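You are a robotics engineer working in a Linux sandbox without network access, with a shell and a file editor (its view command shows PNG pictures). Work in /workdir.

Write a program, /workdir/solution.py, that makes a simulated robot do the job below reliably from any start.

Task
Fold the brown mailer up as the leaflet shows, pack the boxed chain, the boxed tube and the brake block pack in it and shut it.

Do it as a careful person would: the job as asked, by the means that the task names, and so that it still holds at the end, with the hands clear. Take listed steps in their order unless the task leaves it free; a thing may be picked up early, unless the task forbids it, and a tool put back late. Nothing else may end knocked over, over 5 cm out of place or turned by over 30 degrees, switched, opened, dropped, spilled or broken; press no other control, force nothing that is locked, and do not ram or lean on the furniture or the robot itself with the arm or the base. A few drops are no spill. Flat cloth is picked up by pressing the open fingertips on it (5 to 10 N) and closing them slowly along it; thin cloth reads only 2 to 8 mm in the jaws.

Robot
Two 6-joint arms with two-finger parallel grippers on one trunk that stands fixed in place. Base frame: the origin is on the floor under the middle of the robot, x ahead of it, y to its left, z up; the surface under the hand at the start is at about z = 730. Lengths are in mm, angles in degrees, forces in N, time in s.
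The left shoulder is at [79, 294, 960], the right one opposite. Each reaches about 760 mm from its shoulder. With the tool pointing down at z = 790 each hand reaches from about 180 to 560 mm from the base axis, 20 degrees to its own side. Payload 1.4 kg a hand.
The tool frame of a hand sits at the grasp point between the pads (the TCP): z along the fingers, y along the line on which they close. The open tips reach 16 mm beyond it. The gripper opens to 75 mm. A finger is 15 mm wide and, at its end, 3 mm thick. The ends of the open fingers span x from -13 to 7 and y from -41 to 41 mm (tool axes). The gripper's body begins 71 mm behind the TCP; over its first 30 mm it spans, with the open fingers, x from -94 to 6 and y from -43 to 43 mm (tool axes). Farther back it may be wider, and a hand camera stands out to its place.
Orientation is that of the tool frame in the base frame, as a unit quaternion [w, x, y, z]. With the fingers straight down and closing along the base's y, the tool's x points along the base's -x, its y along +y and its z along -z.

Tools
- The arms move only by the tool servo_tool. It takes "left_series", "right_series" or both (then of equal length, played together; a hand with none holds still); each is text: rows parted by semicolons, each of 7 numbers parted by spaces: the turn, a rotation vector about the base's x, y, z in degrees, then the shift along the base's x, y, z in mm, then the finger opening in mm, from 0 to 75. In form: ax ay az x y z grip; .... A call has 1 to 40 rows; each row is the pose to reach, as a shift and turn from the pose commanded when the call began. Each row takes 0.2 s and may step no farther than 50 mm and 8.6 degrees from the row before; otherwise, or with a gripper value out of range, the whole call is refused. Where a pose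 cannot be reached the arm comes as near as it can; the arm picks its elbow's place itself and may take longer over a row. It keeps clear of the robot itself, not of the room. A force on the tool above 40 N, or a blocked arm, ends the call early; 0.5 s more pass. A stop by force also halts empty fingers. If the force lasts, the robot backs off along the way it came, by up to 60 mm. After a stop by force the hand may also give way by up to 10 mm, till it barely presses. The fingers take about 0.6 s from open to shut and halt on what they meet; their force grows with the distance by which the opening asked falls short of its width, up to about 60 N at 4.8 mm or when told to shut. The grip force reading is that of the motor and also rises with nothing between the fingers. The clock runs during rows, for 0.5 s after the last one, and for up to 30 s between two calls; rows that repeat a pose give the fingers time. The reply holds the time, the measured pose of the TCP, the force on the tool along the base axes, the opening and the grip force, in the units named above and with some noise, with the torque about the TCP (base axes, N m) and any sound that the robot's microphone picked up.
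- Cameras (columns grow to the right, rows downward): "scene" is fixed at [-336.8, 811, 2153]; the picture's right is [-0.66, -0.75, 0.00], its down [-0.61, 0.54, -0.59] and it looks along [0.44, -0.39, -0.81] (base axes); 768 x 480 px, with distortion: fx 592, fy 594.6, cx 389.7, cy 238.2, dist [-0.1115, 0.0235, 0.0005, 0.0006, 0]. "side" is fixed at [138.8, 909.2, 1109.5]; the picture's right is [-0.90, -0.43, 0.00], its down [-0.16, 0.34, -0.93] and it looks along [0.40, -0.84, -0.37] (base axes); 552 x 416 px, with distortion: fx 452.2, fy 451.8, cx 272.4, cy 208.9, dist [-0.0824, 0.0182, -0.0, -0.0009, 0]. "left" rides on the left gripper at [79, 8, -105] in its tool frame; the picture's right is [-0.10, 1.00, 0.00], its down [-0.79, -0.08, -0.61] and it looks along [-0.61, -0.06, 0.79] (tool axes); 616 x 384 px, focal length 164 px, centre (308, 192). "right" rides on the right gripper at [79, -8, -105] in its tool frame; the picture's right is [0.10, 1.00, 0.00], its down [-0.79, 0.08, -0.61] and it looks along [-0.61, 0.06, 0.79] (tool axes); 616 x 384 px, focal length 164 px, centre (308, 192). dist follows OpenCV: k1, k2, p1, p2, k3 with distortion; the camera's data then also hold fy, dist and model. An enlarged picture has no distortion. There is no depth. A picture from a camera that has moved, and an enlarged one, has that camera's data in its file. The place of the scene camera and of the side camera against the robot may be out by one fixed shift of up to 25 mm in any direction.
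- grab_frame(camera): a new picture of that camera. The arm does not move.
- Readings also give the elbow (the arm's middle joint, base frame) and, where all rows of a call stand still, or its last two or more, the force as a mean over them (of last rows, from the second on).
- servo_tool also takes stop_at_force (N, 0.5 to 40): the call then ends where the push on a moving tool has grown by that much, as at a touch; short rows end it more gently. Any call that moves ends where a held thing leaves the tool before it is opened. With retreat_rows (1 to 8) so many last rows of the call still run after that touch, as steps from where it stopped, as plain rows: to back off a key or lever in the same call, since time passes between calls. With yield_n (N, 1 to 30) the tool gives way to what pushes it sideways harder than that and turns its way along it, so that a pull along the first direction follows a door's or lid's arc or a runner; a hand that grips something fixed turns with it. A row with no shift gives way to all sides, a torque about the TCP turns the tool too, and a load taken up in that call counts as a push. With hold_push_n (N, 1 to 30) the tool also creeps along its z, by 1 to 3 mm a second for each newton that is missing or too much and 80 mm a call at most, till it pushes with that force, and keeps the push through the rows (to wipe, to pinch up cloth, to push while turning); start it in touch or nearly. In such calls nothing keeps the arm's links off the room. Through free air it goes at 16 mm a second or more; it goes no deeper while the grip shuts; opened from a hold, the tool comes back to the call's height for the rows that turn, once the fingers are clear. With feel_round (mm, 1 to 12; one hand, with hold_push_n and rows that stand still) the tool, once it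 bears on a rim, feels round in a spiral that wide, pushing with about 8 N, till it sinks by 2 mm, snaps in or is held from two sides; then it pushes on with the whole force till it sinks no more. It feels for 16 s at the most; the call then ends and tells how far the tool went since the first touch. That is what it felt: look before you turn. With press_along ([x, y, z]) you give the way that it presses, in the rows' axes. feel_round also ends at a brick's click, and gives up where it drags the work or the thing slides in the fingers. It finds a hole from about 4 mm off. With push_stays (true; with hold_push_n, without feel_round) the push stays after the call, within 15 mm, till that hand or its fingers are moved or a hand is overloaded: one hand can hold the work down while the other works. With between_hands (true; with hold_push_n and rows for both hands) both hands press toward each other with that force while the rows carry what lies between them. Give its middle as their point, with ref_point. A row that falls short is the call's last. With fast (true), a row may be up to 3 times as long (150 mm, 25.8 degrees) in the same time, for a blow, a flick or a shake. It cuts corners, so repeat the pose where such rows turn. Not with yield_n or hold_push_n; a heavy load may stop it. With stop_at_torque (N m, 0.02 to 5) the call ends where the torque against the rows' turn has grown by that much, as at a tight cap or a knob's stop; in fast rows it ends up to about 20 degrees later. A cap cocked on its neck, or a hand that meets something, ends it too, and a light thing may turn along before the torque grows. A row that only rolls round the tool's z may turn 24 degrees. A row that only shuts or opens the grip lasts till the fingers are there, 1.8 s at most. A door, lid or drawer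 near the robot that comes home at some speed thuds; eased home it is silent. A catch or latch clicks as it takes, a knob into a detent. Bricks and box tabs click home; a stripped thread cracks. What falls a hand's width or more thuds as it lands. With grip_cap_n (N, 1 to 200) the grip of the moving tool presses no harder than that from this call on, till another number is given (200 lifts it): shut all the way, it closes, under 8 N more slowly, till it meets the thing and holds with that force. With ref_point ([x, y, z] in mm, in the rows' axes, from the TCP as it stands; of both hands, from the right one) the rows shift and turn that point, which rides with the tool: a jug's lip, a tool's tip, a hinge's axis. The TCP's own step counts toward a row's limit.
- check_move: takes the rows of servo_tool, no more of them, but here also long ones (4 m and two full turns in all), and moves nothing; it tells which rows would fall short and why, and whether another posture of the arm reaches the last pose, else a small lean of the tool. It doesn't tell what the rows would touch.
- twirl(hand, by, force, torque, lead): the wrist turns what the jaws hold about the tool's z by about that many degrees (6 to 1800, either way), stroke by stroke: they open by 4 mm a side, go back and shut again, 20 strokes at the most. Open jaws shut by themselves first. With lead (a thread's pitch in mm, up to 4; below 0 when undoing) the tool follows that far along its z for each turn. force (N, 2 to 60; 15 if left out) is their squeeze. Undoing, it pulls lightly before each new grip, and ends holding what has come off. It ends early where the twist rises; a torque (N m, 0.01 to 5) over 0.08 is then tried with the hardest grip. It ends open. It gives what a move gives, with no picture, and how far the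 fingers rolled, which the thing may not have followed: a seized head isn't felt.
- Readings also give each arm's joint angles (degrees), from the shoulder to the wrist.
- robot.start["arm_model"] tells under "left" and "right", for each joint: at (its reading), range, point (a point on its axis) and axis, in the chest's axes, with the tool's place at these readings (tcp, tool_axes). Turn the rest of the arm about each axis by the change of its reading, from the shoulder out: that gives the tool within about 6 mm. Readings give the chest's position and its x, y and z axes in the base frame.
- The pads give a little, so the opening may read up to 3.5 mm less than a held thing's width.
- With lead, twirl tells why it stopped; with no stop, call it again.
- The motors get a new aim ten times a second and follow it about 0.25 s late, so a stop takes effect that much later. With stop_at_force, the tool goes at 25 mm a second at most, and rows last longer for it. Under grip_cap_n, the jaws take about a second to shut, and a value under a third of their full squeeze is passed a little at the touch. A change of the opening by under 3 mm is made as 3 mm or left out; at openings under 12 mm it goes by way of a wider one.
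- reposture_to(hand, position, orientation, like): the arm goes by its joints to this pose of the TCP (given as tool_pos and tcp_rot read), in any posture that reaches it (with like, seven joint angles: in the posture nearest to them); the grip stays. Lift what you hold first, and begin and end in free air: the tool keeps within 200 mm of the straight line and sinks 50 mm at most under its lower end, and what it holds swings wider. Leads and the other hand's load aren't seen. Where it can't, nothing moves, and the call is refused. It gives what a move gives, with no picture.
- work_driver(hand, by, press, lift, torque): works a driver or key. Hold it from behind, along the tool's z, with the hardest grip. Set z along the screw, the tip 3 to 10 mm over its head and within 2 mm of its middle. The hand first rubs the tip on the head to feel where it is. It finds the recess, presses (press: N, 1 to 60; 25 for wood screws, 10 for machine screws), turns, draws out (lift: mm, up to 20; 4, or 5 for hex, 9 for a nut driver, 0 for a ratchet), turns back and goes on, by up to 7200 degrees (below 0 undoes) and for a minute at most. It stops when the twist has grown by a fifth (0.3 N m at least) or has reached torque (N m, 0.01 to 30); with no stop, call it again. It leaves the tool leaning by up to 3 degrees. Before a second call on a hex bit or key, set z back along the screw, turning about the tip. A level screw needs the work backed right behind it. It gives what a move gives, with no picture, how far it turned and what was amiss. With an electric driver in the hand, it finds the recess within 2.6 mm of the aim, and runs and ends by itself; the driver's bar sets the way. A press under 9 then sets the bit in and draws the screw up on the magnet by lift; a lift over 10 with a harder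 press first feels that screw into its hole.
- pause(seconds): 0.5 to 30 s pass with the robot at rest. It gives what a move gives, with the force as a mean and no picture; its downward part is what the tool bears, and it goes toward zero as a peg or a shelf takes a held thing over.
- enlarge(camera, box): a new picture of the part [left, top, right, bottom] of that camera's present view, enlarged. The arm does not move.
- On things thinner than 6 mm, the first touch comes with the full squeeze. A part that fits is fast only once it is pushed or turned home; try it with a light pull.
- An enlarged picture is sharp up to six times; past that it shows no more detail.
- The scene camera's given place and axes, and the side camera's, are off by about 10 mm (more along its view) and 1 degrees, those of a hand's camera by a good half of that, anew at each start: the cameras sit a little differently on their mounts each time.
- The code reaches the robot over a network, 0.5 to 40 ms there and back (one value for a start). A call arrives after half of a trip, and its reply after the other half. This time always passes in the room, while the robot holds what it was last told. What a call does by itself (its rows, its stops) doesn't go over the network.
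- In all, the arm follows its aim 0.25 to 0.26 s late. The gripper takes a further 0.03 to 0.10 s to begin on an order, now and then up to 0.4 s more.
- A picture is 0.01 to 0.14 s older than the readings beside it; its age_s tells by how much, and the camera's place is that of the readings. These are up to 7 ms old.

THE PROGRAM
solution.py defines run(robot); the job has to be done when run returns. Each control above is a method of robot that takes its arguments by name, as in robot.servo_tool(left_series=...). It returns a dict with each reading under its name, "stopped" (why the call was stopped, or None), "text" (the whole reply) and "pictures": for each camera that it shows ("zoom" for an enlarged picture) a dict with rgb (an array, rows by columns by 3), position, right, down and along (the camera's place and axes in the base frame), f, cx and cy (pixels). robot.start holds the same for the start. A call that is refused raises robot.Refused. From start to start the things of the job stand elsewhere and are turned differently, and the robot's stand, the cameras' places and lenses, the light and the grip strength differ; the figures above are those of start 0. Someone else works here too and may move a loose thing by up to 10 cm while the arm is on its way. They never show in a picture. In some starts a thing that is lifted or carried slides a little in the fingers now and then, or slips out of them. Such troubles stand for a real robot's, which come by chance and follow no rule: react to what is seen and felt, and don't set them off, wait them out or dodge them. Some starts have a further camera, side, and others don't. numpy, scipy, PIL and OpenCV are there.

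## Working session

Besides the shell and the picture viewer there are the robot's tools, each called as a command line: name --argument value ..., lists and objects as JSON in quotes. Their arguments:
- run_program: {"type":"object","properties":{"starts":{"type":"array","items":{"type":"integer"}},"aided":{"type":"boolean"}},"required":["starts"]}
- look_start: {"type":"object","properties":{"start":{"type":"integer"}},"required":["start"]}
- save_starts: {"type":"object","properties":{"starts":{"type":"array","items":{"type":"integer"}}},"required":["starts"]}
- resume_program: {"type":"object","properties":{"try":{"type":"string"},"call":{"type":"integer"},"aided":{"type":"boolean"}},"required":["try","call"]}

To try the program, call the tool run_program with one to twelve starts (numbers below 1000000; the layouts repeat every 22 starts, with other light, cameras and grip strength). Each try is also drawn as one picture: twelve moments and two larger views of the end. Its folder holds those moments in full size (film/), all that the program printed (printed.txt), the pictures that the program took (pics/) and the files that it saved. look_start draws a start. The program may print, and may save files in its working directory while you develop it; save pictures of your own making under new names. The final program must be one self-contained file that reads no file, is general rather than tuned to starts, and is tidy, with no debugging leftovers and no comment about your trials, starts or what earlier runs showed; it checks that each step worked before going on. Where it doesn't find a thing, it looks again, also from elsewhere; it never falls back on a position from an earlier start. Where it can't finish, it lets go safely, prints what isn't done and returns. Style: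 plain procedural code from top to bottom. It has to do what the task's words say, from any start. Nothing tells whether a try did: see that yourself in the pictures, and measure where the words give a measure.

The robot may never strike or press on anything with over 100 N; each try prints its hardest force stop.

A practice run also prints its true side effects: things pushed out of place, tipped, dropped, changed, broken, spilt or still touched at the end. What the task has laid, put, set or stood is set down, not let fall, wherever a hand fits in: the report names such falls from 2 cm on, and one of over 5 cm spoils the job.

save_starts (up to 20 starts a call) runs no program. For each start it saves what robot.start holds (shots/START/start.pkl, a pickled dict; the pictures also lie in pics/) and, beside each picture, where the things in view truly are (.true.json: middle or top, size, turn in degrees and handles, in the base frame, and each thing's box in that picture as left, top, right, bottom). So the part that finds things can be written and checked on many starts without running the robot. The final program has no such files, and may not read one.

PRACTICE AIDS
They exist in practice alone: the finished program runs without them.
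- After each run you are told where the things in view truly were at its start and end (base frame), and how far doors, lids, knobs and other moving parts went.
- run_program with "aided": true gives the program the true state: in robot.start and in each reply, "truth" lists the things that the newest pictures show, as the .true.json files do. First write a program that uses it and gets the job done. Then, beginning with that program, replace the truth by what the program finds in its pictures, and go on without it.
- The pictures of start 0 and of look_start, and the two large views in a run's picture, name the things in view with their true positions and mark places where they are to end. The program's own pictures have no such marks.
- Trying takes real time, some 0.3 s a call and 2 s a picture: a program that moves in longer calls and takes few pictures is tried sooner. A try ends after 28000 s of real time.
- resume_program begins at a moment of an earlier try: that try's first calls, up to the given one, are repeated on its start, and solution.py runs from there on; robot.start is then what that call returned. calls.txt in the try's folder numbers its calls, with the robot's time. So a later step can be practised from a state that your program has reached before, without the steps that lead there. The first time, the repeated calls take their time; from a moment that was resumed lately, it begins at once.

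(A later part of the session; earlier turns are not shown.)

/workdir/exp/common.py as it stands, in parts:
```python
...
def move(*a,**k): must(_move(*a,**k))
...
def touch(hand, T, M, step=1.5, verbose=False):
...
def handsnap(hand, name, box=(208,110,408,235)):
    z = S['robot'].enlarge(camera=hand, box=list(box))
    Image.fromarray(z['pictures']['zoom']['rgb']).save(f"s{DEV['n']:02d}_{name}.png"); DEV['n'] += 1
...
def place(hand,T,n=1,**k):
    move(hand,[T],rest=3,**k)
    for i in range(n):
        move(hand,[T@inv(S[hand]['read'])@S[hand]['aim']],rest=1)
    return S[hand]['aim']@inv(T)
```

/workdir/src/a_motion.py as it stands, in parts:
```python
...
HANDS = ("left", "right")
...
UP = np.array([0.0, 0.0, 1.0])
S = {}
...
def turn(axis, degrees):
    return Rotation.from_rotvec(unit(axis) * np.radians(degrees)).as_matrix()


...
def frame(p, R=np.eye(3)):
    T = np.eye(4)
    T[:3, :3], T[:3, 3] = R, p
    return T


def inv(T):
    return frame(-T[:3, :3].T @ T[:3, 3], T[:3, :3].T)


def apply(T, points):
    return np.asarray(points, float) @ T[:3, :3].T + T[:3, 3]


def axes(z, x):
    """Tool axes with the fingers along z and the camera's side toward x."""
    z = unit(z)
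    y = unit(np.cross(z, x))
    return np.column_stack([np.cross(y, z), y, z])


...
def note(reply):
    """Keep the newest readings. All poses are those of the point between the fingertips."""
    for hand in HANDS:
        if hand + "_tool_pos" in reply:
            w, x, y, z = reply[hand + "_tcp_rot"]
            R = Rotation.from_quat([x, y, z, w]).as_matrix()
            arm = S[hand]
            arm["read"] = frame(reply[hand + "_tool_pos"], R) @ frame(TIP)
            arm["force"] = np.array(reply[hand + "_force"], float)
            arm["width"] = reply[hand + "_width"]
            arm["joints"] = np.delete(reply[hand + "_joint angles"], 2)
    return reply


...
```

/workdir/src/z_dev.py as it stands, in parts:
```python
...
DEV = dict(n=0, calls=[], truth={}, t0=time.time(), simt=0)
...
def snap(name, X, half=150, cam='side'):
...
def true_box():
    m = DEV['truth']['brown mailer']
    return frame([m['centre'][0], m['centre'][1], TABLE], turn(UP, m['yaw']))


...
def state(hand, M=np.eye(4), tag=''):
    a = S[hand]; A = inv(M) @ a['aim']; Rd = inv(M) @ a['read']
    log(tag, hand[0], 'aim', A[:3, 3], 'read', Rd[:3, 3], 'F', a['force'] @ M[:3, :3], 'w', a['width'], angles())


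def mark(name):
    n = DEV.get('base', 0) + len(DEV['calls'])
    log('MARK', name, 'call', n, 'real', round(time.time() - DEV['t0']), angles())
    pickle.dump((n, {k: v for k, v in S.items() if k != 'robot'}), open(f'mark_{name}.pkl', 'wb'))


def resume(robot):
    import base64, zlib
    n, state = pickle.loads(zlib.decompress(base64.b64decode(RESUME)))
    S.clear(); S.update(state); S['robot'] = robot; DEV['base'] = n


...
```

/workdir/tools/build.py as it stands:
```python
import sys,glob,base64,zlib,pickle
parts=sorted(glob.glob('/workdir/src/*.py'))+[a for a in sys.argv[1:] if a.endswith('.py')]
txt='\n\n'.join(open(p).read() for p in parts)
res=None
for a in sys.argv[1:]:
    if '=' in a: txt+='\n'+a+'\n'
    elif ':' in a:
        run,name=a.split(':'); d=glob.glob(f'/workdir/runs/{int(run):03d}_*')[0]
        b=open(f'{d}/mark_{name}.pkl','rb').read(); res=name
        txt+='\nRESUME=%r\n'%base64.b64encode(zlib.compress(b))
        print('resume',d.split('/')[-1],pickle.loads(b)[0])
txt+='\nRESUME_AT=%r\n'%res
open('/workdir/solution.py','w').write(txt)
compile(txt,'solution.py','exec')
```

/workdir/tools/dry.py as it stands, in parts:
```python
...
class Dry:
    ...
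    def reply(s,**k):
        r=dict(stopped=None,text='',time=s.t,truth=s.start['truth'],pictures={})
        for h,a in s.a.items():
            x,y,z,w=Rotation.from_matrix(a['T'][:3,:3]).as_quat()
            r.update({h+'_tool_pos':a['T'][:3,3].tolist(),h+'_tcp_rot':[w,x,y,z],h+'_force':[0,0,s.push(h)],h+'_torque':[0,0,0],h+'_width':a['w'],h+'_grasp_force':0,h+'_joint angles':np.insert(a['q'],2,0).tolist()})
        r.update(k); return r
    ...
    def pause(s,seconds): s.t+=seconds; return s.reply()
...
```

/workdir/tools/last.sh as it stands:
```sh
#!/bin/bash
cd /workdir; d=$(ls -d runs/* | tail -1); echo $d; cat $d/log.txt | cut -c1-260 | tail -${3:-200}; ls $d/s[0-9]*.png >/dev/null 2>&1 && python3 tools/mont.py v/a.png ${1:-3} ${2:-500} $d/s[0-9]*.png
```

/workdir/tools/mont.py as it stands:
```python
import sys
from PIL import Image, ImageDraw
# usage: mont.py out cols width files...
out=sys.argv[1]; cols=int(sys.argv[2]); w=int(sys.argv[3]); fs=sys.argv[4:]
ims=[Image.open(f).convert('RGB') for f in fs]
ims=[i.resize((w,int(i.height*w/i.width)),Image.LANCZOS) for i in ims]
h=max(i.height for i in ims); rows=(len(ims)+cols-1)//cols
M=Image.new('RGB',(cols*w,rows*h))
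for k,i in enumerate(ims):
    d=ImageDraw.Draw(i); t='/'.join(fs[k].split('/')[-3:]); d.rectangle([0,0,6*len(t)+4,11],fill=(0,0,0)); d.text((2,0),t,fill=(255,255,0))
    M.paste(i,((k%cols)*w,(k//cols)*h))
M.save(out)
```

```bash
cd /workdir; tools/last.sh 3 600
```

```text
runs/025_start16
[3 6s] above [ -35.2 -127.7    1.4] [-35.5 -53.    8.3] g0.1 T-62 l aim [-36.3 -89.    4.1] read [-35.3 -90.3   4.9] F [-0.7 -2.8  2.2] w 75.0 M445,162,731,-106,t0 
[4 8s] press [ -37.3 -131.9   -6.7] [-37.5 -57.   -1.6] g0.1 T-791 l aim [-36.3 -89.    4.1] read [-37.4 -94.4  -4.2] F [ 6.1 -2.6 31.4] w 75.0 M445,162,732,-106,t0 
[5 14s] shut [ -37.4 -126.8   -5.4] [-37.8 -60.1  -0.5] g11.2 T302 l aim [-36.3 -89.    4.1] read [-37.6 -93.5  -3. ] F [ 7.5 -5.6 29.6] w 66.9 M443,164,732,-106,t0 
[6 15s] squeeze [ -37.6 -126.7   -5.5] [-38.2 -60.6  -0.7] g16.4 T416 l aim [-36.3 -89.    4.1] read [-37.9 -93.7  -3.1] F [ 7.9 -6.8 29.5] w 66.2 M443,164,732,-106,t0 
[7 18s] 30 [ -37.3 -120.1   24.4] [-38.5 -64.   -3.4] g0.0 T599 l aim [-36.2 -85.7  23.3] read [-37.9 -92.   10.5] F [ 5.4  2.8 22.2] w 62.6 M443,164,732,-106,t0 
[10 20s] open [ -37.4 -129.    30.9] [-38.6 -63.6  -3.4] g0.0 T772 l aim [-36.2 -85.7  23.3] read [-38.  -96.3  13.7] F [ 4.1  2.2 25.4] w 73.8 M443,164,732,-106,t0 
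[11 21s] away [ -37.1 -117.2   75.5] [-37.6 -49.1  45.1] g0.1 T62 l aim [-36.2 -85.7  93.3] read [-37.4 -83.1  60.3] F [ 0.7  1.2 -2.1] w 74.6 M443,164,732,-106,t0 
[11 21s] offset [  2.8   0.4 -33. ]
[16 27s] touch r aim [75.  10.   7.5] read [75.8  7.9 10.5] F [ 7.  -3.   7.3] w 0.0 M444,164,731,-106,t0 
[17 29s] hold r aim [141.3 -14.  -34.1] read [82.5  3.4  2.4] F [-0.3  0.5 22.3] w 0.0 M444,164,731,-106,t0 
[18 31s] front [ -50.2 -133.6    8.2] [ -50.2 -133.6    8.2] g40.0 T-104 l aim [ -50. -130.    7.] read [ -50.2 -133.6    8.2] F [ 0.3 -0.   4. ] w 0.0 M444,164,731,-106,t0 
[18 31s] MARK front call 18 real 36 M444,164,731,-106,t0 
[19 34s] 45 l aim [-50.  -94.4  31.2] read [-51.4 -90.3  36.5] F [ 1.9  0.1 -4.9] w 0.0 M449,162,731,-109,t0 
[20 35s] rel l aim [ -50.  -104.5    9.5] read [ -50.6 -108.4   10.3] F [-0.4  1.1  3.5] w 0.0 M449,162,731,-109,t0 
[21 38s] 60 l aim [-50.  -85.5  39.3] read [-51.8 -80.7  44.3] F [ 0.4 -0.7 -3.6] w 0.0 M449,162,731,-109,t0 
[22 39s] rel l aim [ -50.  -103.6   13.5] read [ -49.4 -107.7   13.9] F [-1.   0.5  4. ] w 0.0 M449,162,731,-109,t0 
[23 43s] 90 l aim [-50.  -63.   47.5] read [-51.8 -61.4  51.8] F [-0.2 -5.   1.8] w 0.0 M449,162,731,-109,t0 
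[24 45s] rel l aim [ -50.  -100.8   21. ] read [ -49.4 -106.    20.9] F [-1.   0.   3.7] w 0.0 M449,162,731,-109,t0 
[26 48s] 90 l aim [-50.  -63.   47.5] read [-51.  -61.4  51.8] F [ 0.3 -5.2  1.3] w 0.0 M449,162,731,-109,t0 
[27 50s] rel l aim [ -50.  -100.8   21. ] read [ -49.4 -106.    20.9] F [-2.1  0.8  3.6] w 0.0 M449,162,731,-109,t0 
[29 54s] 110 l aim [-50.  -47.   46.1] read [-51.3 -45.9  49.9] F [ 0.  -4.4  1.2] w 0.0 M449,162,731,-109,t0 
[30 56s] rel l aim [-50.  -91.6  34.2] read [ -50.2 -102.    30.5] F [-1.3  2.3 -0.8] w 0.0 M449,162,731,-109,t0 
[31 60s] 130 l aim [-50.  -32.5  39.3] read [-51.4 -32.1  44. ] F [ 0.7 -5.5  1.5] w 0.0 M449,162,731,-109,t0 
[32 62s] rel l aim [-50.  -78.5  43.4] read [-50.9 -87.6  42.3] F [ 0.   4.6 -2.8] w 0.0 M449,162,731,-109,t0 
[34 66s] 150 l aim [-50.  -21.2  28. ] read [-51.3 -23.7  31.6] F [ 0.7 -4.7  2.5] w 0.0 M449,162,731,-109,t0 
[35 68s] rel l aim [-50.  -63.   47.5] read [-51.7 -64.8  49.2] F [-0.4  5.1 -2.3] w 0.0 M449,162,731,-109,t0 
[36 73s]  l aim [-50.  -63.   47.5] read [-51.8 -64.5  49.1] F [-0.4  5.4 -2.9] w 0.0 M449,162,731,-109,t0 
[37 79s]  l aim [-50.  -63.   47.5] read [-51.8 -64.5  49.1] F [-0.8  5.3 -2.9] w 0.0 M449,162,731,-109,t0 
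[37 79s] real time 103.97038459777832
```

```bash
cd /workdir; cat > exp/e8.py <<'EOF'
def main(robot):
    S.clear(); S.update(robot=robot,left={},right={}); note(robot.start)
    for h in HANDS: S[h].update(aim=S[h]['read'].copy(),grip=S[h]['width'])
    M=frame([445,162,730],turn(UP,-106))
    def tip(which):
        T=inv(M)@S['left']['read']; return apply(T,[0,np.sign(T[1,1])*which*S['left']['width']/2,0])
    def st(t): state('left',M,f'{t} {tip(-1)} {tip(1)} g{DEV["last"].get("left_grasp_force")} T{(np.array(DEV["last"].get("left_torque",[0,0,0]))@M[:3,:3]*1000)[0]:.0f}')
    box=(250,135,380,216)
    handsnap('left','squeeze',box); snap('squeeze',apply(M,[-37,-95,0]),45)
    K=dict(hold_push_n=28,press_along=[0,0,-1])
    B=apply(M,tip(1))
    for i in range(8):
        move('left',[frame(B)@frame([0,0,0],turn(M[:3,0],-1))@frame(-B)@S['left']['aim']],grip=63.4,rest=1,**K); st(i)
        if i%2: handsnap('left',str(i),box)
EOF
python3 tools/build.py exp/common.py exp/e8.py
```

```text
(no output)
```

resume_program --try "025_start16" --call 6 --aided true

```text
start 16: the program ran to its end; ended at 23 s after 15 calls; force stops 0; side effects: spares mailer is still touched; spares mailer front is still touched; picture: runs/026_start16/film.png
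truly, at the start (base frame, mm): brown mailer middle [445.0, 162.0, 731.0], turned -106.0 degrees; boxed chain middle [477.0, -334.0, 749.0], turned -146.0 degrees; brown mailer inside top [449.0, 161.0, 733.0], turned -106.0 degrees; boxed tube middle [521.0, -403.0, 755.0], turned -149.0 degrees; brake block pack middle [436.0, -270.0, 748.0], turned -147.0 degrees; bicycle spares board middle [478.0, -335.0, 734.0], turned -147.0 degrees; brown mailer right front ear middle [327.0, 70.0, 731.0], turned to -0.0 degrees (shut 90.0, open 0.0); brown mailer front wall middle [360.0, 187.0, 731.0], turned to 0.0 degrees (shut 90.0, open 0.0); brown mailer right inner wall middle [391.0, -26.0, 731.0], turned to 0.0 degrees (shut 90.0, open 0.0); brown mailer right outer wall middle [410.0, 38.0, 731.0], turned to -0.0 degrees (shut 90.0, open 0.0); brown mailer right wall top middle [400.0, 6.0, 731.0], turned to 0.0 degrees (shut 90.0, open 0.0); brown mailer right back ear middle [497.0, 21.0, 731.0], turned to 0.0 degrees (shut 90.0, open 0.0); brown mailer left front ear middle [394.0, 303.0, 731.0], turned to -0.0 degrees (shut 90.0, open 0.0); brown mailer back wall middle [532.0, 137.0, 731.0], turned to -0.0 degrees (shut 90.0, open 0.0); brown mailer left outer wall middle [481.0, 286.0, 731.0], turned to -0.0 degrees (shut 90.0, open 0.0); brown mailer right lid wing middle [587.0, 8.0, 731.0], turned to 0.0 degrees (shut 90.0, open 0.0)
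truly, at the end (base frame, mm): brown mailer middle [443.0, 164.0, 731.0], turned -106.0 degrees; boxed chain middle [477.0, -334.0, 749.0], turned -146.0 degrees; brown mailer inside top [447.0, 162.0, 733.0], turned -106.0 degrees; boxed tube middle [521.0, -403.0, 755.0], turned -149.0 degrees; brake block pack middle [436.0, -270.0, 748.0], turned -147.0 degrees; brown mailer front wall middle [358.0, 188.0, 736.0], turned to 9.1 degrees (shut 90.0, open 0.0); brown mailer left front ear middle [392.0, 304.0, 736.0], turned to 0.0 degrees (shut 90.0, open 0.0); brown mailer left outer wall middle [479.0, 288.0, 732.0], turned to 0.0 degrees (shut 90.0, open 0.0); brown mailer left wall top middle [488.0, 320.0, 732.0], turned to 0.0 degrees (shut 90.0, open 0.0); brown mailer right front ear middle [326.0, 71.0, 736.0], turned to 0.0 degrees (shut 90.0, open 0.0); brown mailer back wall middle [530.0, 139.0, 731.0], turned to -0.0 degrees (shut 90.0, open 0.0); brown mailer left inner wall middle [498.0, 352.0, 732.0], turned to -0.0 degrees (shut 90.0, open 0.0); brown mailer right outer wall middle [408.0, 40.0, 732.0], turned to 0.0 degrees (shut 90.0, open 0.0); brown mailer left back ear middle [562.0, 256.0, 732.0], turned to 0.0 degrees (shut 90.0, open 0.0); brown mailer right wall top middle [399.0, 7.0, 732.0], turned to -0.0 degrees (shut 90.0, open 0.0); brown mailer right back ear middle [495.0, 23.0, 732.0], turned to 0.0 degrees (shut 90.0, open 0.0)
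truly, parts that move: brown mailer right front ear turns from 90 (shut) to 0 (open) degrees: -0 at the start, -0 to -0 on the way, 0 at the end; brown mailer front wall turns from 90 (shut) to 0 (open) degrees: 0 at the start, 0 to 9.1 on the way, 9.1 at the end; brown mailer right inner wall turns from 90 (shut) to 0 (open) degrees: 0 at the start, 0 to 0 on the way, 0 at the end; brown mailer right outer wall turns from 90 (shut) to 0 (open) degrees: -0 at the start, -0 to -0 on the way, 0 at the end; brown mailer right wall top turns from 90 (shut) to 0 (open) degrees: 0 at the start, 0 to 0 on the way, -0 at the end; brown mailer right back ear turns from 90 (shut) to 0 (open) degrees: 0 at the start, 0 to 0 on the way, 0 at the end; brown mailer left front ear turns from 90 (shut) to 0 (open) degrees: -0 at the start, -0 to -0 on the way, 0 at the end; brown mailer back wall turns from 90 (shut) to 0 (open) degrees: -0 at the start, -0 to -0 on the way, -0 at the end
```

```bash
cd /workdir; tools/last.sh 3 600
```

```text
runs/026_start16
[4 16s] 0 [ -37.7 -126.1   -3.8] [-38.2 -60.   -0.1] g16.9 T897 l aim [-37.9 -93.8  -2.4] read [-38. -93.  -2.] F [ 9.  -9.4 28.7] w 66.2 M443,164,731,-106,t0 FW=1
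[5 17s] 1 [ -37.5 -126.    -2.9] [-38.2 -59.9  -0. ] g16.5 T875 l aim [-37.9 -93.8  -1.8] read [-37.8 -93.   -1.5] F [ 6.7 -9.8 28.8] w 66.1 M443,164,731,-106,t0 FW=2
[7 18s] 2 [ -37.5 -126.4   -2.6] [-38.1 -60.3  -0.6] g15.9 T908 l aim [-37.9 -93.8  -1.2] read [-37.8 -93.4  -1.6] F [ 6.6 -8.  28.2] w 66.1 M443,164,731,-106,t0 FW=3
[8 19s] 3 [ -37.5 -126.2   -1.1] [-38.1 -60.3  -0.3] g16.1 T894 l aim [-37.9 -93.8  -0.6] read [-37.8 -93.2  -0.7] F [ 7.1 -8.1 28.4] w 65.9 M443,164,731,-106,t0 FW=4
[10 20s] 4 [ -37.6 -126.6   -0.6] [-38.1 -60.7  -1. ] g15.3 T960 l aim [-37.9 -93.8  -0.1] read [-37.9 -93.6  -0.8] F [ 6.6 -8.4 28.3] w 65.9 M443,164,731,-106,t0 FW=5
[11 21s] 5 [ -37.7 -126.3    1.3] [-38.3 -60.5  -0.5] g15.5 T872 l aim [-37.9 -93.8   0.5] read [-38.  -93.4   0.4] F [ 8.8 -5.2 28.7] w 65.9 M443,164,731,-106,t0 FW=7
[13 22s] 6 [ -37.5 -126.3    2.1] [-38.1 -60.4  -0.7] g15.4 T985 l aim [-37.9 -93.8   1.1] read [-37.8 -93.4   0.7] F [ 6.1 -7.  29.1] w 65.9 M443,164,731,-106,t0 FW=8
[14 23s] 7 [ -37.9 -125.8    3.3] [-38.5 -60.2  -1. ] g14.5 T907 l aim [-37.9 -93.8   1.7] read [-38.2 -93.    1.1] F [ 8.  -3.3 29.4] w 65.8 M443,164,731,-106,t0 FW=9
[15 23s] real time 37.077197313308716
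```

View /workdir/v/a.png

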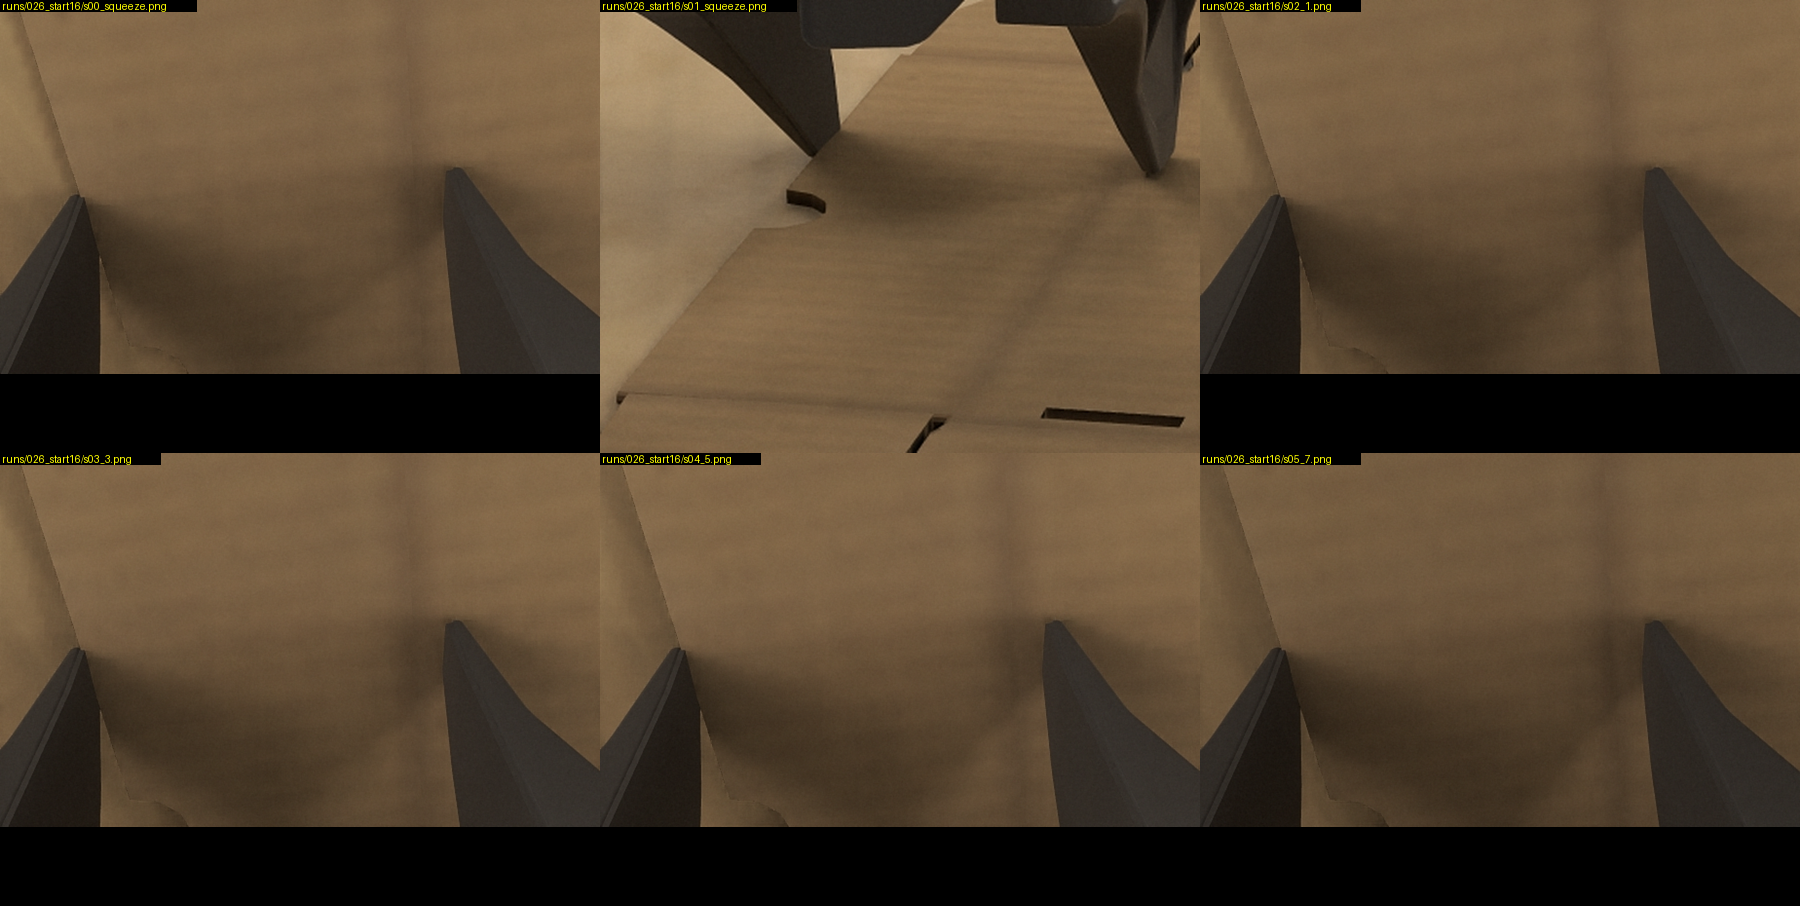

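```bash
cd /workdir; python3 -c "
import pickle
for r,idx in (('025',(5,6)),('026',(3,4)),('024',(5,)),('021',(7,10))):
  c=pickle.load(open(f'runs/{r}_start16/calls.pkl','rb'))
  for i in idx:
    n,kw,r_=c[i]; print(r,kw,r_['time'],{k:v for k,v in r_.items() if 'mean' in k})
"; cat runs/025_start16/calls.txt | head -8; python3 tools/mont.py v/a.png 2 600 runs/025_start16/s00_up.png runs/025_start16/s01_up.png
```

```text
025 {'left_series': '0.00 0.00 0.00 0.00 0.00 0.00 63.40', 'grip_cap_n': 200} 14.8 {'left_mean force': [-7.54, -5.49, 30.25], 'right_mean force': [0.06, -0.45, 0.1]}
025 {'left_series': '0.28 0.96 0.00 0.21 -0.06 0.68 63.40;0.56 1.92 0.01 0.44 -0.13 1.35 63.40;0.83 2.88 0.01 0.68 -0.20 2.01 63.40;1.11 3.84 0.02 0.92 -0.28 2.68 63.40;1.39 4.80 0.02 1.18 -0.36 3.34 63.40;1.94 6.72 0.03 1.73 -0.52 4.64 63.40;2.50 8.65 0.04 2.33 -0.70 5.92 63.40;3.33 11.53 0.05 3.30 -0.99 7.80 63.40;4.16 14.41 0.06 4.36 -1.30 9.62 63.40;5.00 17.29 0.08 5.51 -1.64 11.38 63.40;5.83 20.17 0.09 6.75 -2.01 13.08 63.40;6.66 23.06 0.10 8.08 -2.40 14.71 63.40;7.50 25.94 0.12 9.48 -2.81 16.26 63.40;8.33 28.82 0.13 10.96 -3.25 17.74 63.40', 'hold_push_n': 28, 'press_along': [0, 0, -1]} 18.1 {}
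026 {'left_series': '0.28 0.96 0.00 0.23 -0.07 0.59 63.40;0.28 0.96 0.00 0.23 -0.07 0.59 63.40', 'hold_push_n': 28, 'press_along': [0, 0, -1]} 16.2 {}
026 {'left_series': '0.28 0.96 0.00 0.24 -0.07 0.59 63.40;0.28 0.96 0.00 0.24 -0.07 0.59 63.40', 'hold_push_n': 28, 'press_along': [0, 0, -1]} 17.1 {}
024 {'left_series': '0.83 2.88 0.02 0.68 -0.21 2.01 0.00;1.66 5.76 0.05 1.45 -0.45 3.99 0.00;2.50 8.65 0.07 2.33 -0.72 5.91 0.00;3.33 11.53 0.10 3.30 -1.02 7.79 0.00;4.16 14.41 0.12 4.37 -1.34 9.61 0.00;4.99 17.29 0.15 5.52 -1.69 11.37 0.00;5.83 20.17 0.17 6.76 -2.07 13.07 0.00;6.66 23.06 0.20 8.09 -2.46 14.69 0.00;7.49 25.94 0.22 9.50 -2.88 16.24 0.00;8.32 28.82 0.25 10.98 -3.32 17.71 0.00', 'hold_push_n': 28, 'press_along': [0, 0, -1]} 15.9 {}
021 {'left_series': '0.69 2.40 0.00 0.57 -0.16 1.68 0.00;1.38 4.81 0.00 1.20 -0.35 3.33 0.00', 'hold_push_n': 28, 'press_along': [0, 0, -1]} 14.9 {}
021 {'left_series': '0.69 2.40 0.00 0.96 -0.28 1.47 0.00;1.38 4.81 0.00 1.99 -0.57 2.89 0.00', 'hold_push_n': 28, 'press_along': [0, 0, -1]} 18.4 {}
1 3.2 s servo_tool
2 5.3 s servo_tool
3 6.4 s servo_tool
4 8.1 s servo_tool
5 13.6 s servo_tool
6 14.8 s servo_tool
7 18.1 s servo_tool
8 18.1 s enlarge
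```

```bash
cd /workdir; python3 - <<'EOF'
s=open('exp/e8.py').read()
s=s[:s.index("    handsnap('left','squeeze'")]+'''    K=dict(hold_push_n=28,press_along=[0,0,-1])
    B=apply(M,tip(1)); g=63.4
    for i in range(14):
        if S['left']['width']-g<2: g=S['left']['width']-3.2
        move('left',[frame(B)@frame([0,0,0],turn(M[:3,0],-2))@frame(-B)@S['left']['aim']],grip=g,**K); st(i)
        if i%3==2: handsnap('left',str(i),box);snap('squeeze',apply(M,[-37,-95,10]),45)
        if DEV['last']['left_grasp_force']<1: break
    move('left',[],grip=75,rest=1); st('open')
    for i in range(3): note(robot.pause(seconds=1)); st('pause')
'''
open('exp/e8.py','w').write(s)
EOF
python3 tools/build.py exp/common.py exp/e8.py
```

```text
(no output)
```

resume_program --try "026_start16" --call 21 --aided true

```text
start 16: the program ran to its end; ended at 26 s after 6 calls; force stops 0; side effects: spares mailer is still touched; spares mailer front is still touched; picture: runs/027_start16/film.png
truly, at the start (base frame, mm): brown mailer middle [445.0, 162.0, 731.0], turned -106.0 degrees; boxed chain middle [477.0, -334.0, 749.0], turned -146.0 degrees; brown mailer inside top [449.0, 161.0, 733.0], turned -106.0 degrees; boxed tube middle [521.0, -403.0, 755.0], turned -149.0 degrees; brake block pack middle [436.0, -270.0, 748.0], turned -147.0 degrees; bicycle spares board middle [478.0, -335.0, 734.0], turned -147.0 degrees; brown mailer right front ear middle [327.0, 70.0, 731.0], turned to -0.0 degrees (shut 90.0, open 0.0); brown mailer front wall middle [360.0, 187.0, 731.0], turned to 0.0 degrees (shut 90.0, open 0.0); brown mailer right inner wall middle [391.0, -26.0, 731.0], turned to 0.0 degrees (shut 90.0, open 0.0); brown mailer right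 outer wall middle [410.0, 38.0, 731.0], turned to -0.0 degrees (shut 90.0, open 0.0); brown mailer right wall top middle [400.0, 6.0, 731.0], turned to 0.0 degrees (shut 90.0, open 0.0); brown mailer right back ear middle [497.0, 21.0, 731.0], turned to 0.0 degrees (shut 90.0, open 0.0); brown mailer left front ear middle [394.0, 303.0, 731.0], turned to -0.0 degrees (shut 90.0, open 0.0); brown mailer back wall middle [532.0, 137.0, 731.0], turned to -0.0 degrees (shut 90.0, open 0.0); brown mailer left outer wall middle [481.0, 286.0, 731.0], turned to -0.0 degrees (shut 90.0, open 0.0); brown mailer right lid wing middle [587.0, 8.0, 731.0], turned to 0.0 degrees (shut 90.0, open 0.0)
truly, at the end (base frame, mm): brown mailer middle [443.0, 164.0, 731.0], turned -106.0 degrees; boxed chain middle [477.0, -334.0, 749.0], turned -146.0 degrees; brown mailer inside top [447.0, 163.0, 733.0], turned -106.0 degrees; boxed tube middle [521.0, -403.0, 755.0], turned -149.0 degrees; brake block pack middle [436.0, -270.0, 748.0], turned -147.0 degrees; brown mailer front wall middle [359.0, 188.0, 740.0], turned to 15.5 degrees (shut 90.0, open 0.0); brown mailer left front ear middle [393.0, 304.0, 739.0], turned to 0.0 degrees (shut 90.0, open 0.0); brown mailer left outer wall middle [479.0, 288.0, 732.0], turned to 0.0 degrees (shut 90.0, open 0.0); brown mailer left wall top middle [488.0, 320.0, 732.0], turned to 0.0 degrees (shut 90.0, open 0.0); brown mailer right front ear middle [326.0, 71.0, 739.0], turned to 0.0 degrees (shut 90.0, open 0.0); brown mailer back wall middle [530.0, 139.0, 731.0], turned to -0.0 degrees (shut 90.0, open 0.0); brown mailer left inner wall middle [498.0, 352.0, 732.0], turned to -0.0 degrees (shut 90.0, open 0.0); brown mailer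 right outer wall middle [408.0, 40.0, 732.0], turned to 0.0 degrees (shut 90.0, open 0.0); brown mailer left back ear middle [562.0, 256.0, 732.0], turned to 0.0 degrees (shut 90.0, open 0.0); brown mailer right wall top middle [399.0, 7.0, 732.0], turned to -0.0 degrees (shut 90.0, open 0.0); brown mailer right back ear middle [495.0, 23.0, 732.0], turned to 0.0 degrees (shut 90.0, open 0.0)
truly, parts that move: brown mailer right front ear turns from 90 (shut) to 0 (open) degrees: -0 at the start, -0 to -0 on the way, 0 at the end; brown mailer front wall turns from 90 (shut) to 0 (open) degrees: 0 at the start, 0 to 15.5 on the way, 15.5 at the end; brown mailer right inner wall turns from 90 (shut) to 0 (open) degrees: 0 at the start, 0 to 0 on the way, 0 at the end; brown mailer right outer wall turns from 90 (shut) to 0 (open) degrees: -0 at the start, -0 to -0 on the way, 0 at the end; brown mailer right wall top turns from 90 (shut) to 0 (open) degrees: 0 at the start, 0 to 0 on the way, -0 at the end; brown mailer right back ear turns from 90 (shut) to 0 (open) degrees: 0 at the start, 0 to 0 on the way, 0 at the end; brown mailer left front ear turns from 90 (shut) to 0 (open) degrees: -0 at the start, -0 to -0 on the way, 0 at the end; brown mailer back wall turns from 90 (shut) to 0 (open) degrees: -0 at the start, -0 to -0 on the way, -0 at the end
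```

```bash
cd /workdir; tools/last.sh 4 450
```

```text
runs/027_start16
[1 23s] NOTE 4.74 times; it has an f, cx and cy of its own 
[1 24s] 0 [ -37.7 -125.8    5.3] [-38.2 -60.4  -0.8] g13.9 T969 l aim [-38.1 -93.3   2.4] read [-38.  -93.1   2.3] F [ 6.7 -5.  26.7] w 65.7 M443,164,731,-106,t0 FW=11
[2 25s] 1 [ -37.6 -125.3    7.8] [-38.2 -60.2  -0.9] g13.7 T929 l aim [-38.1 -93.2   3.5] read [-37.9 -92.8   3.4] F [ 6.1 -4.8 25.4] w 65.7 M443,164,731,-106,t0 FW=14
[3 25s] 2 [ -37.7 -125.2    9.4] [-38.2 -60.6  -1.6] g12.9 T1004 l aim [-38.1 -93.    4.7] read [-37.9 -92.9   3.9] F [ 7.3 -3.1 27.6] w 65.5 M443,164,731,-106,t0 FW=16
[6 25s]   File "solution.py", line 311, in main
    if DEV['last']['left_grasp_force']<1: break
KeyError: 'left_grasp_force'
[6 25s] real time 20.82056951522827
```

```bash
cd /workdir; python3 - <<'EOF'
s=open('src/a_motion.py').read()
s=s.replace('''            arm["width"] =''','''            arm["torque"] = np.array(reply[hand + "_torque"], float)
            arm["squeeze"] = reply[hand + "_grasp_force"]
            arm["width"] =''')
open('src/a_motion.py','w').write(s)
EOF
sed -i "s/DEV\['last'\]\['left_grasp_force'\]/S['left']['squeeze']/" exp/e8.py; python3 tools/build.py exp/common.py exp/e8.py
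```

```text
(no output)
```

resume_program --try "026_start16" --call 21 --aided true

```text
start 16: the program ran to its end; ended at 33 s after 12 calls; force stops 0; side effects: spares mailer is still touched; picture: runs/028_start16/film.png
truly, at the start (base frame, mm): brown mailer middle [445.0, 162.0, 731.0], turned -106.0 degrees; boxed chain middle [477.0, -334.0, 749.0], turned -146.0 degrees; brown mailer inside top [449.0, 161.0, 733.0], turned -106.0 degrees; boxed tube middle [521.0, -403.0, 755.0], turned -149.0 degrees; brake block pack middle [436.0, -270.0, 748.0], turned -147.0 degrees; bicycle spares board middle [478.0, -335.0, 734.0], turned -147.0 degrees; brown mailer right front ear middle [327.0, 70.0, 731.0], turned to -0.0 degrees (shut 90.0, open 0.0); brown mailer front wall middle [360.0, 187.0, 731.0], turned to 0.0 degrees (shut 90.0, open 0.0); brown mailer right inner wall middle [391.0, -26.0, 731.0], turned to 0.0 degrees (shut 90.0, open 0.0); brown mailer right outer wall middle [410.0, 38.0, 731.0], turned to -0.0 degrees (shut 90.0, open 0.0); brown mailer right wall top middle [400.0, 6.0, 731.0], turned to 0.0 degrees (shut 90.0, open 0.0); brown mailer right back ear middle [497.0, 21.0, 731.0], turned to 0.0 degrees (shut 90.0, open 0.0); brown mailer left front ear middle [394.0, 303.0, 731.0], turned to -0.0 degrees (shut 90.0, open 0.0); brown mailer back wall middle [532.0, 137.0, 731.0], turned to -0.0 degrees (shut 90.0, open 0.0); brown mailer left outer wall middle [481.0, 286.0, 731.0], turned to -0.0 degrees (shut 90.0, open 0.0); brown mailer right lid wing middle [587.0, 8.0, 731.0], turned to 0.0 degrees (shut 90.0, open 0.0)
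truly, at the end (base frame, mm): brown mailer middle [443.0, 164.0, 731.0], turned -106.0 degrees; boxed chain middle [477.0, -334.0, 749.0], turned -146.0 degrees; brown mailer inside top [447.0, 163.0, 733.0], turned -106.0 degrees; boxed tube middle [521.0, -403.0, 755.0], turned -149.0 degrees; brake block pack middle [436.0, -270.0, 748.0], turned -147.0 degrees; brown mailer front wall middle [358.0, 188.0, 732.0], turned to 0.9 degrees (shut 90.0, open 0.0); brown mailer left front ear middle [392.0, 305.0, 732.0], turned to 0.0 degrees (shut 90.0, open 0.0); brown mailer left outer wall middle [479.0, 288.0, 732.0], turned to 0.0 degrees (shut 90.0, open 0.0); brown mailer left wall top middle [488.0, 320.0, 732.0], turned to 0.0 degrees (shut 90.0, open 0.0); brown mailer right front ear middle [325.0, 72.0, 732.0], turned to 0.0 degrees (shut 90.0, open 0.0); brown mailer back wall middle [530.0, 139.0, 732.0], turned to -0.0 degrees (shut 90.0, open 0.0); brown mailer left inner wall middle [498.0, 352.0, 732.0], turned to -0.0 degrees (shut 90.0, open 0.0); brown mailer right outer wall middle [408.0, 40.0, 732.0], turned to 0.0 degrees (shut 90.0, open 0.0); brown mailer left back ear middle [562.0, 256.0, 732.0], turned to 0.0 degrees (shut 90.0, open 0.0); brown mailer right wall top middle [399.0, 7.0, 732.0], turned to -0.0 degrees (shut 90.0, open 0.0); brown mailer right back ear middle [495.0, 23.0, 732.0], turned to 0.0 degrees (shut 90.0, open 0.0)
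truly, parts that move: brown mailer right front ear turns from 90 (shut) to 0 (open) degrees: -0 at the start, -0 to -0 on the way, 0 at the end; brown mailer front wall turns from 90 (shut) to 0 (open) degrees: 0 at the start, 0 to 16.9 on the way, 0.9 at the end; brown mailer right inner wall turns from 90 (shut) to 0 (open) degrees: 0 at the start, 0 to 0 on the way, 0 at the end; brown mailer right outer wall turns from 90 (shut) to 0 (open) degrees: -0 at the start, -0 to -0 on the way, 0 at the end; brown mailer right wall top turns from 90 (shut) to 0 (open) degrees: 0 at the start, 0 to 0 on the way, -0 at the end; brown mailer right back ear turns from 90 (shut) to 0 (open) degrees: 0 at the start, 0 to 0 on the way, 0 at the end; brown mailer left front ear turns from 90 (shut) to 0 (open) degrees: -0 at the start, -0 to -0 on the way, 0 at the end; brown mailer back wall turns from 90 (shut) to 0 (open) degrees: -0 at the start, -0 to -0 on the way, -0 at the end
```

```bash
cd /workdir; tools/last.sh 4 450
```

```text
runs/028_start16
[1 23s] NOTE 4.74 times; it has an f, cx and cy of its own 
[1 24s] 0 [ -37.4 -125.8    5.4] [-37.9 -60.4  -0.8] g14.3 T999 l aim [-38.1 -93.2   2.5] read [-37.7 -93.1   2.3] F [ 6.4 -5.1 28.3] w 65.7 M443,164,731,-106,t0 FW=11
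[2 25s] 1 [ -37.7 -125.5    7.7] [-38.2 -60.3  -1. ] g13.3 T953 l aim [-38.1 -93.1   3.6] read [-38.  -92.9   3.3] F [ 6.5 -4.4 25.2] w 65.7 M443,164,731,-106,t0 FW=14
[3 25s] 2 [ -37.7 -125.4    9.4] [-38.3 -60.8  -1.5] g12.7 T1033 l aim [-38.1 -92.9   4.8] read [-38.  -93.1   3.9] F [ 6.4 -3.7 26.7] w 65.5 M443,164,731,-106,t0 FW=16
[7 26s] 3 [ -37.4 -125.    11.3] [-38.1 -60.9  -1.7] g12.1 T931 l aim [-38.1 -92.7   5.9] read [-37.7 -92.9   4.8] F [ 6.5 -3.3 27.7] w 65.4 M444,164,731,-106,t0 FW=17
[8 27s] 4 [ -37.6 -123.9   12.1] [-38.3 -63.   -2.6] g0.0 T742 l aim [-38.1 -92.4   7. ] read [-37.9 -93.4   4.8] F [ 5.8 -1.5 26.6] w 62.6 M443,164,731,-106,t0 FW=1
[9 28s] open [ -38.1 -134.3   16.2] [-38.8 -63.   -2.9] g0.1 T918 l aim [-38.1 -92.4   7. ] read [-38.4 -98.6   6.7] F [ 7.4 -1.8 28.4] w 73.8 M443,164,731,-106,t0 FW=1
[10 30s] pause [ -38.2 -134.3   16.2] [-38.9 -63.   -2.9] g0.1 T926 l aim [-38.1 -92.4   7. ] read [-38.5 -98.7   6.7] F [ 6.3 -1.4 28.4] w 73.8 M443,164,731,-106,t0 FW=1
[11 31s] pause [ -38.2 -134.3   16.2] [-38.9 -63.   -2.9] g0.0 T901 l aim [-38.1 -92.4   7. ] read [-38.5 -98.7   6.7] F [ 6.8 -1.5 28.2] w 73.8 M443,164,731,-106,t0 FW=1
[12 33s] pause [ -38.2 -134.3   16.2] [-38.9 -63.   -2.9] g0.0 T911 l aim [-38.1 -92.4   7. ] read [-38.5 -98.7   6.7] F [ 6.1 -1.7 29. ] w 73.8 M443,164,731,-106,t0 FW=1
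[12 33s] real time 15.589199781417847
```

```bash
cd /workdir; ls runs/025_start16/film; python3 tools/mont.py v/a.png 2 800 start0/pics/000_side.png runs/025_start16/s02_90.png runs/019_start16/s00_a.png runs/025_start16/film/07*.png
```

```text
00_0s.png
01_5s.png
02_19s.png
03_25s.png
04_31s.png
05_38s.png
06_48s.png
07_54s.png
08_60s.png
09_66s.png
10_79s.png
11_79s.png
```

View /workdir/v/a.png

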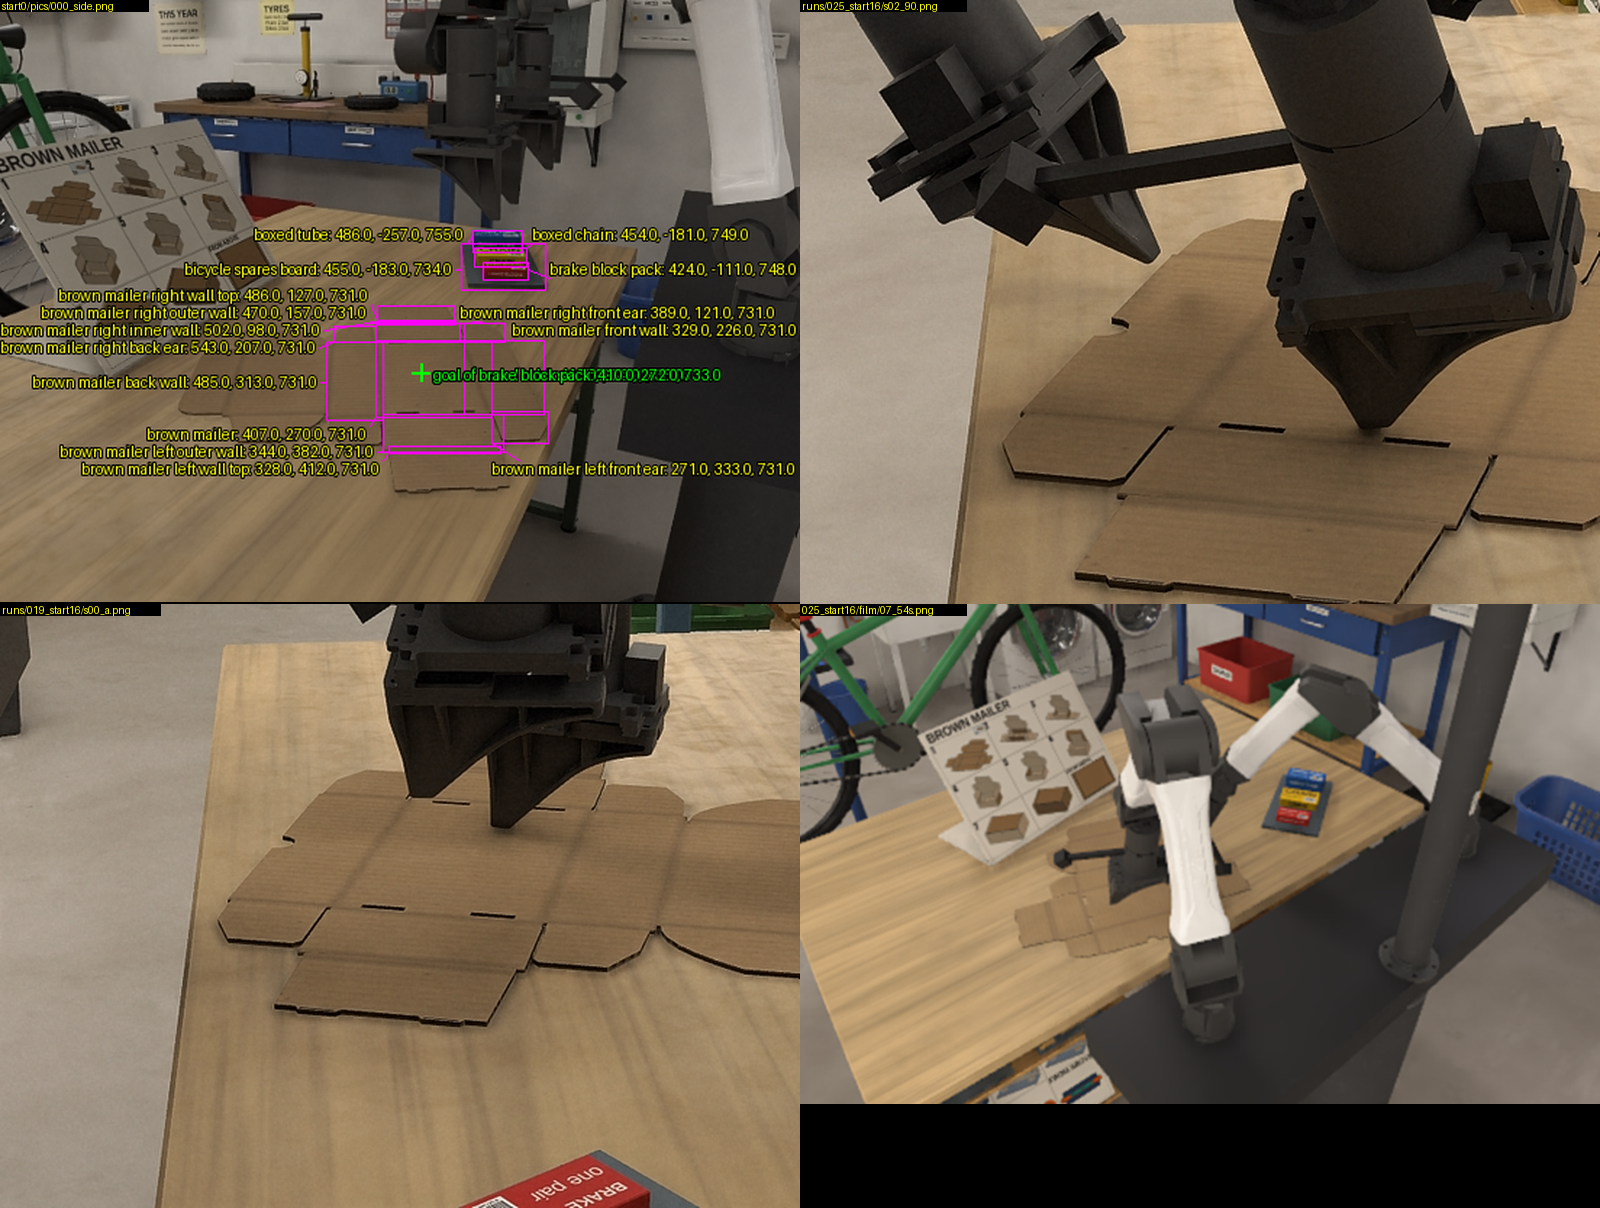

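```bash
cd /workdir; cat >> exp/common.py <<'EOF'
def rebegin(robot):
    resume(robot); DEV['base']=0; note(robot.start)
    for h in HANDS: S[h].update(aim=S[h]['read'].copy(),grip=S[h]['width'])
def press(hand,n,rest=4,**k):
    move(hand,[],rest=rest,hold_push_n=n,press_along=[0,0,-1],**k)
EOF
cat > exp/e9.py <<'EOF'
def main(robot):
    rebegin(robot)
    M=true_box()
    def st(t,h='right'): state(h,M,f'{t} g{S["left"]["squeeze"]}')
    K=dict(hold_push_n=28,press_along=[0,0,-1])
    def Q(p,a,w,s=-0.4):
        R=axes((s,np.tan(np.radians(a)),-1),(-1,0,0)); k=-np.sign(R[1,1])
        return M@frame(p,R)@frame([0,-k*w/2,0])
    u=85
    move('right',[Q([170,-130,80],30,24),Q([u,-130,20],38,24)],grip=24)
    place('right',Q([u,-130,10],38,24)); st('above')
    z0=8+touch('right',Q([u,-130,8],38,24),M,step=1.5,verbose=True)
    move('right',[Q([u,-130,z0+1],38,24),Q([u,-114,z0+1],38,24)],speed=20); st('under')
    snap('under',apply(M,[u,-110,10]),60)
    move('left',[],grip=75,rest=1); st('open','left')
    mark('under')
EOF
python3 tools/build.py exp/common.py exp/e9.py 25:front
```

```text
resume 025_start16 18
```

resume_program --try "026_start16" --call 20 --aided true

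```text
start 16: the program ran to its end; ended at 26 s after 1 calls; force stops 0; side effects: spares mailer is still touched; spares mailer front is still touched; picture: runs/029_start16/film.png
truly, at the start (base frame, mm): brown mailer middle [445.0, 162.0, 731.0], turned -106.0 degrees; boxed chain middle [477.0, -334.0, 749.0], turned -146.0 degrees; brown mailer inside top [449.0, 161.0, 733.0], turned -106.0 degrees; boxed tube middle [521.0, -403.0, 755.0], turned -149.0 degrees; brake block pack middle [436.0, -270.0, 748.0], turned -147.0 degrees; bicycle spares board middle [478.0, -335.0, 734.0], turned -147.0 degrees; brown mailer right front ear middle [327.0, 70.0, 731.0], turned to -0.0 degrees (shut 90.0, open 0.0); brown mailer front wall middle [360.0, 187.0, 731.0], turned to 0.0 degrees (shut 90.0, open 0.0); brown mailer right inner wall middle [391.0, -26.0, 731.0], turned to 0.0 degrees (shut 90.0, open 0.0); brown mailer right outer wall middle [410.0, 38.0, 731.0], turned to -0.0 degrees (shut 90.0, open 0.0); brown mailer right wall top middle [400.0, 6.0, 731.0], turned to 0.0 degrees (shut 90.0, open 0.0); brown mailer right back ear middle [497.0, 21.0, 731.0], turned to 0.0 degrees (shut 90.0, open 0.0); brown mailer left front ear middle [394.0, 303.0, 731.0], turned to -0.0 degrees (shut 90.0, open 0.0); brown mailer back wall middle [532.0, 137.0, 731.0], turned to -0.0 degrees (shut 90.0, open 0.0); brown mailer left outer wall middle [481.0, 286.0, 731.0], turned to -0.0 degrees (shut 90.0, open 0.0); brown mailer right lid wing middle [587.0, 8.0, 731.0], turned to 0.0 degrees (shut 90.0, open 0.0)
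truly, at the end (base frame, mm): brown mailer middle [443.0, 164.0, 731.0], turned -106.0 degrees; boxed chain middle [477.0, -334.0, 749.0], turned -146.0 degrees; brown mailer inside top [447.0, 163.0, 733.0], turned -106.0 degrees; boxed tube middle [521.0, -403.0, 755.0], turned -149.0 degrees; brake block pack middle [436.0, -270.0, 748.0], turned -147.0 degrees; brown mailer front wall middle [358.0, 188.0, 736.0], turned to 9.0 degrees (shut 90.0, open 0.0); brown mailer left front ear middle [392.0, 304.0, 736.0], turned to 0.0 degrees (shut 90.0, open 0.0); brown mailer left outer wall middle [479.0, 288.0, 732.0], turned to 0.0 degrees (shut 90.0, open 0.0); brown mailer left wall top middle [488.0, 320.0, 732.0], turned to 0.0 degrees (shut 90.0, open 0.0); brown mailer right inner wall middle [389.0, -25.0, 732.0], turned to -0.0 degrees (shut 90.0, open 0.0); brown mailer right front ear middle [326.0, 71.0, 736.0], turned to 0.0 degrees (shut 90.0, open 0.0); brown mailer right wall top middle [399.0, 7.0, 732.0], turned to -0.0 degrees (shut 90.0, open 0.0); brown mailer back wall middle [530.0, 139.0, 732.0], turned to -0.0 degrees (shut 90.0, open 0.0); brown mailer left inner wall middle [498.0, 352.0, 732.0], turned to -0.0 degrees (shut 90.0, open 0.0); brown mailer right outer wall middle [408.0, 40.0, 732.0], turned to 0.0 degrees (shut 90.0, open 0.0); brown mailer left back ear middle [562.0, 256.0, 732.0], turned to 0.0 degrees (shut 90.0, open 0.0)
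truly, parts that move: brown mailer right front ear turns from 90 (shut) to 0 (open) degrees: -0 at the start, -0 to -0 on the way, 0 at the end; brown mailer front wall turns from 90 (shut) to 0 (open) degrees: 0 at the start, 0 to 9.1 on the way, 9 at the end; brown mailer right inner wall turns from 90 (shut) to 0 (open) degrees: 0 at the start, 0 to 0 on the way, -0 at the end; brown mailer right outer wall turns from 90 (shut) to 0 (open) degrees: -0 at the start, -0 to -0 on the way, 0 at the end; brown mailer right wall top turns from 90 (shut) to 0 (open) degrees: 0 at the start, 0 to 0 on the way, -0 at the end; brown mailer right back ear turns from 90 (shut) to 0 (open) degrees: 0 at the start, 0 to 0 on the way, 0 at the end; brown mailer left front ear turns from 90 (shut) to 0 (open) degrees: -0 at the start, -0 to -0 on the way, 0 at the end; brown mailer back wall turns from 90 (shut) to 0 (open) degrees: -0 at the start, -0 to -0 on the way, -0 at the end
```

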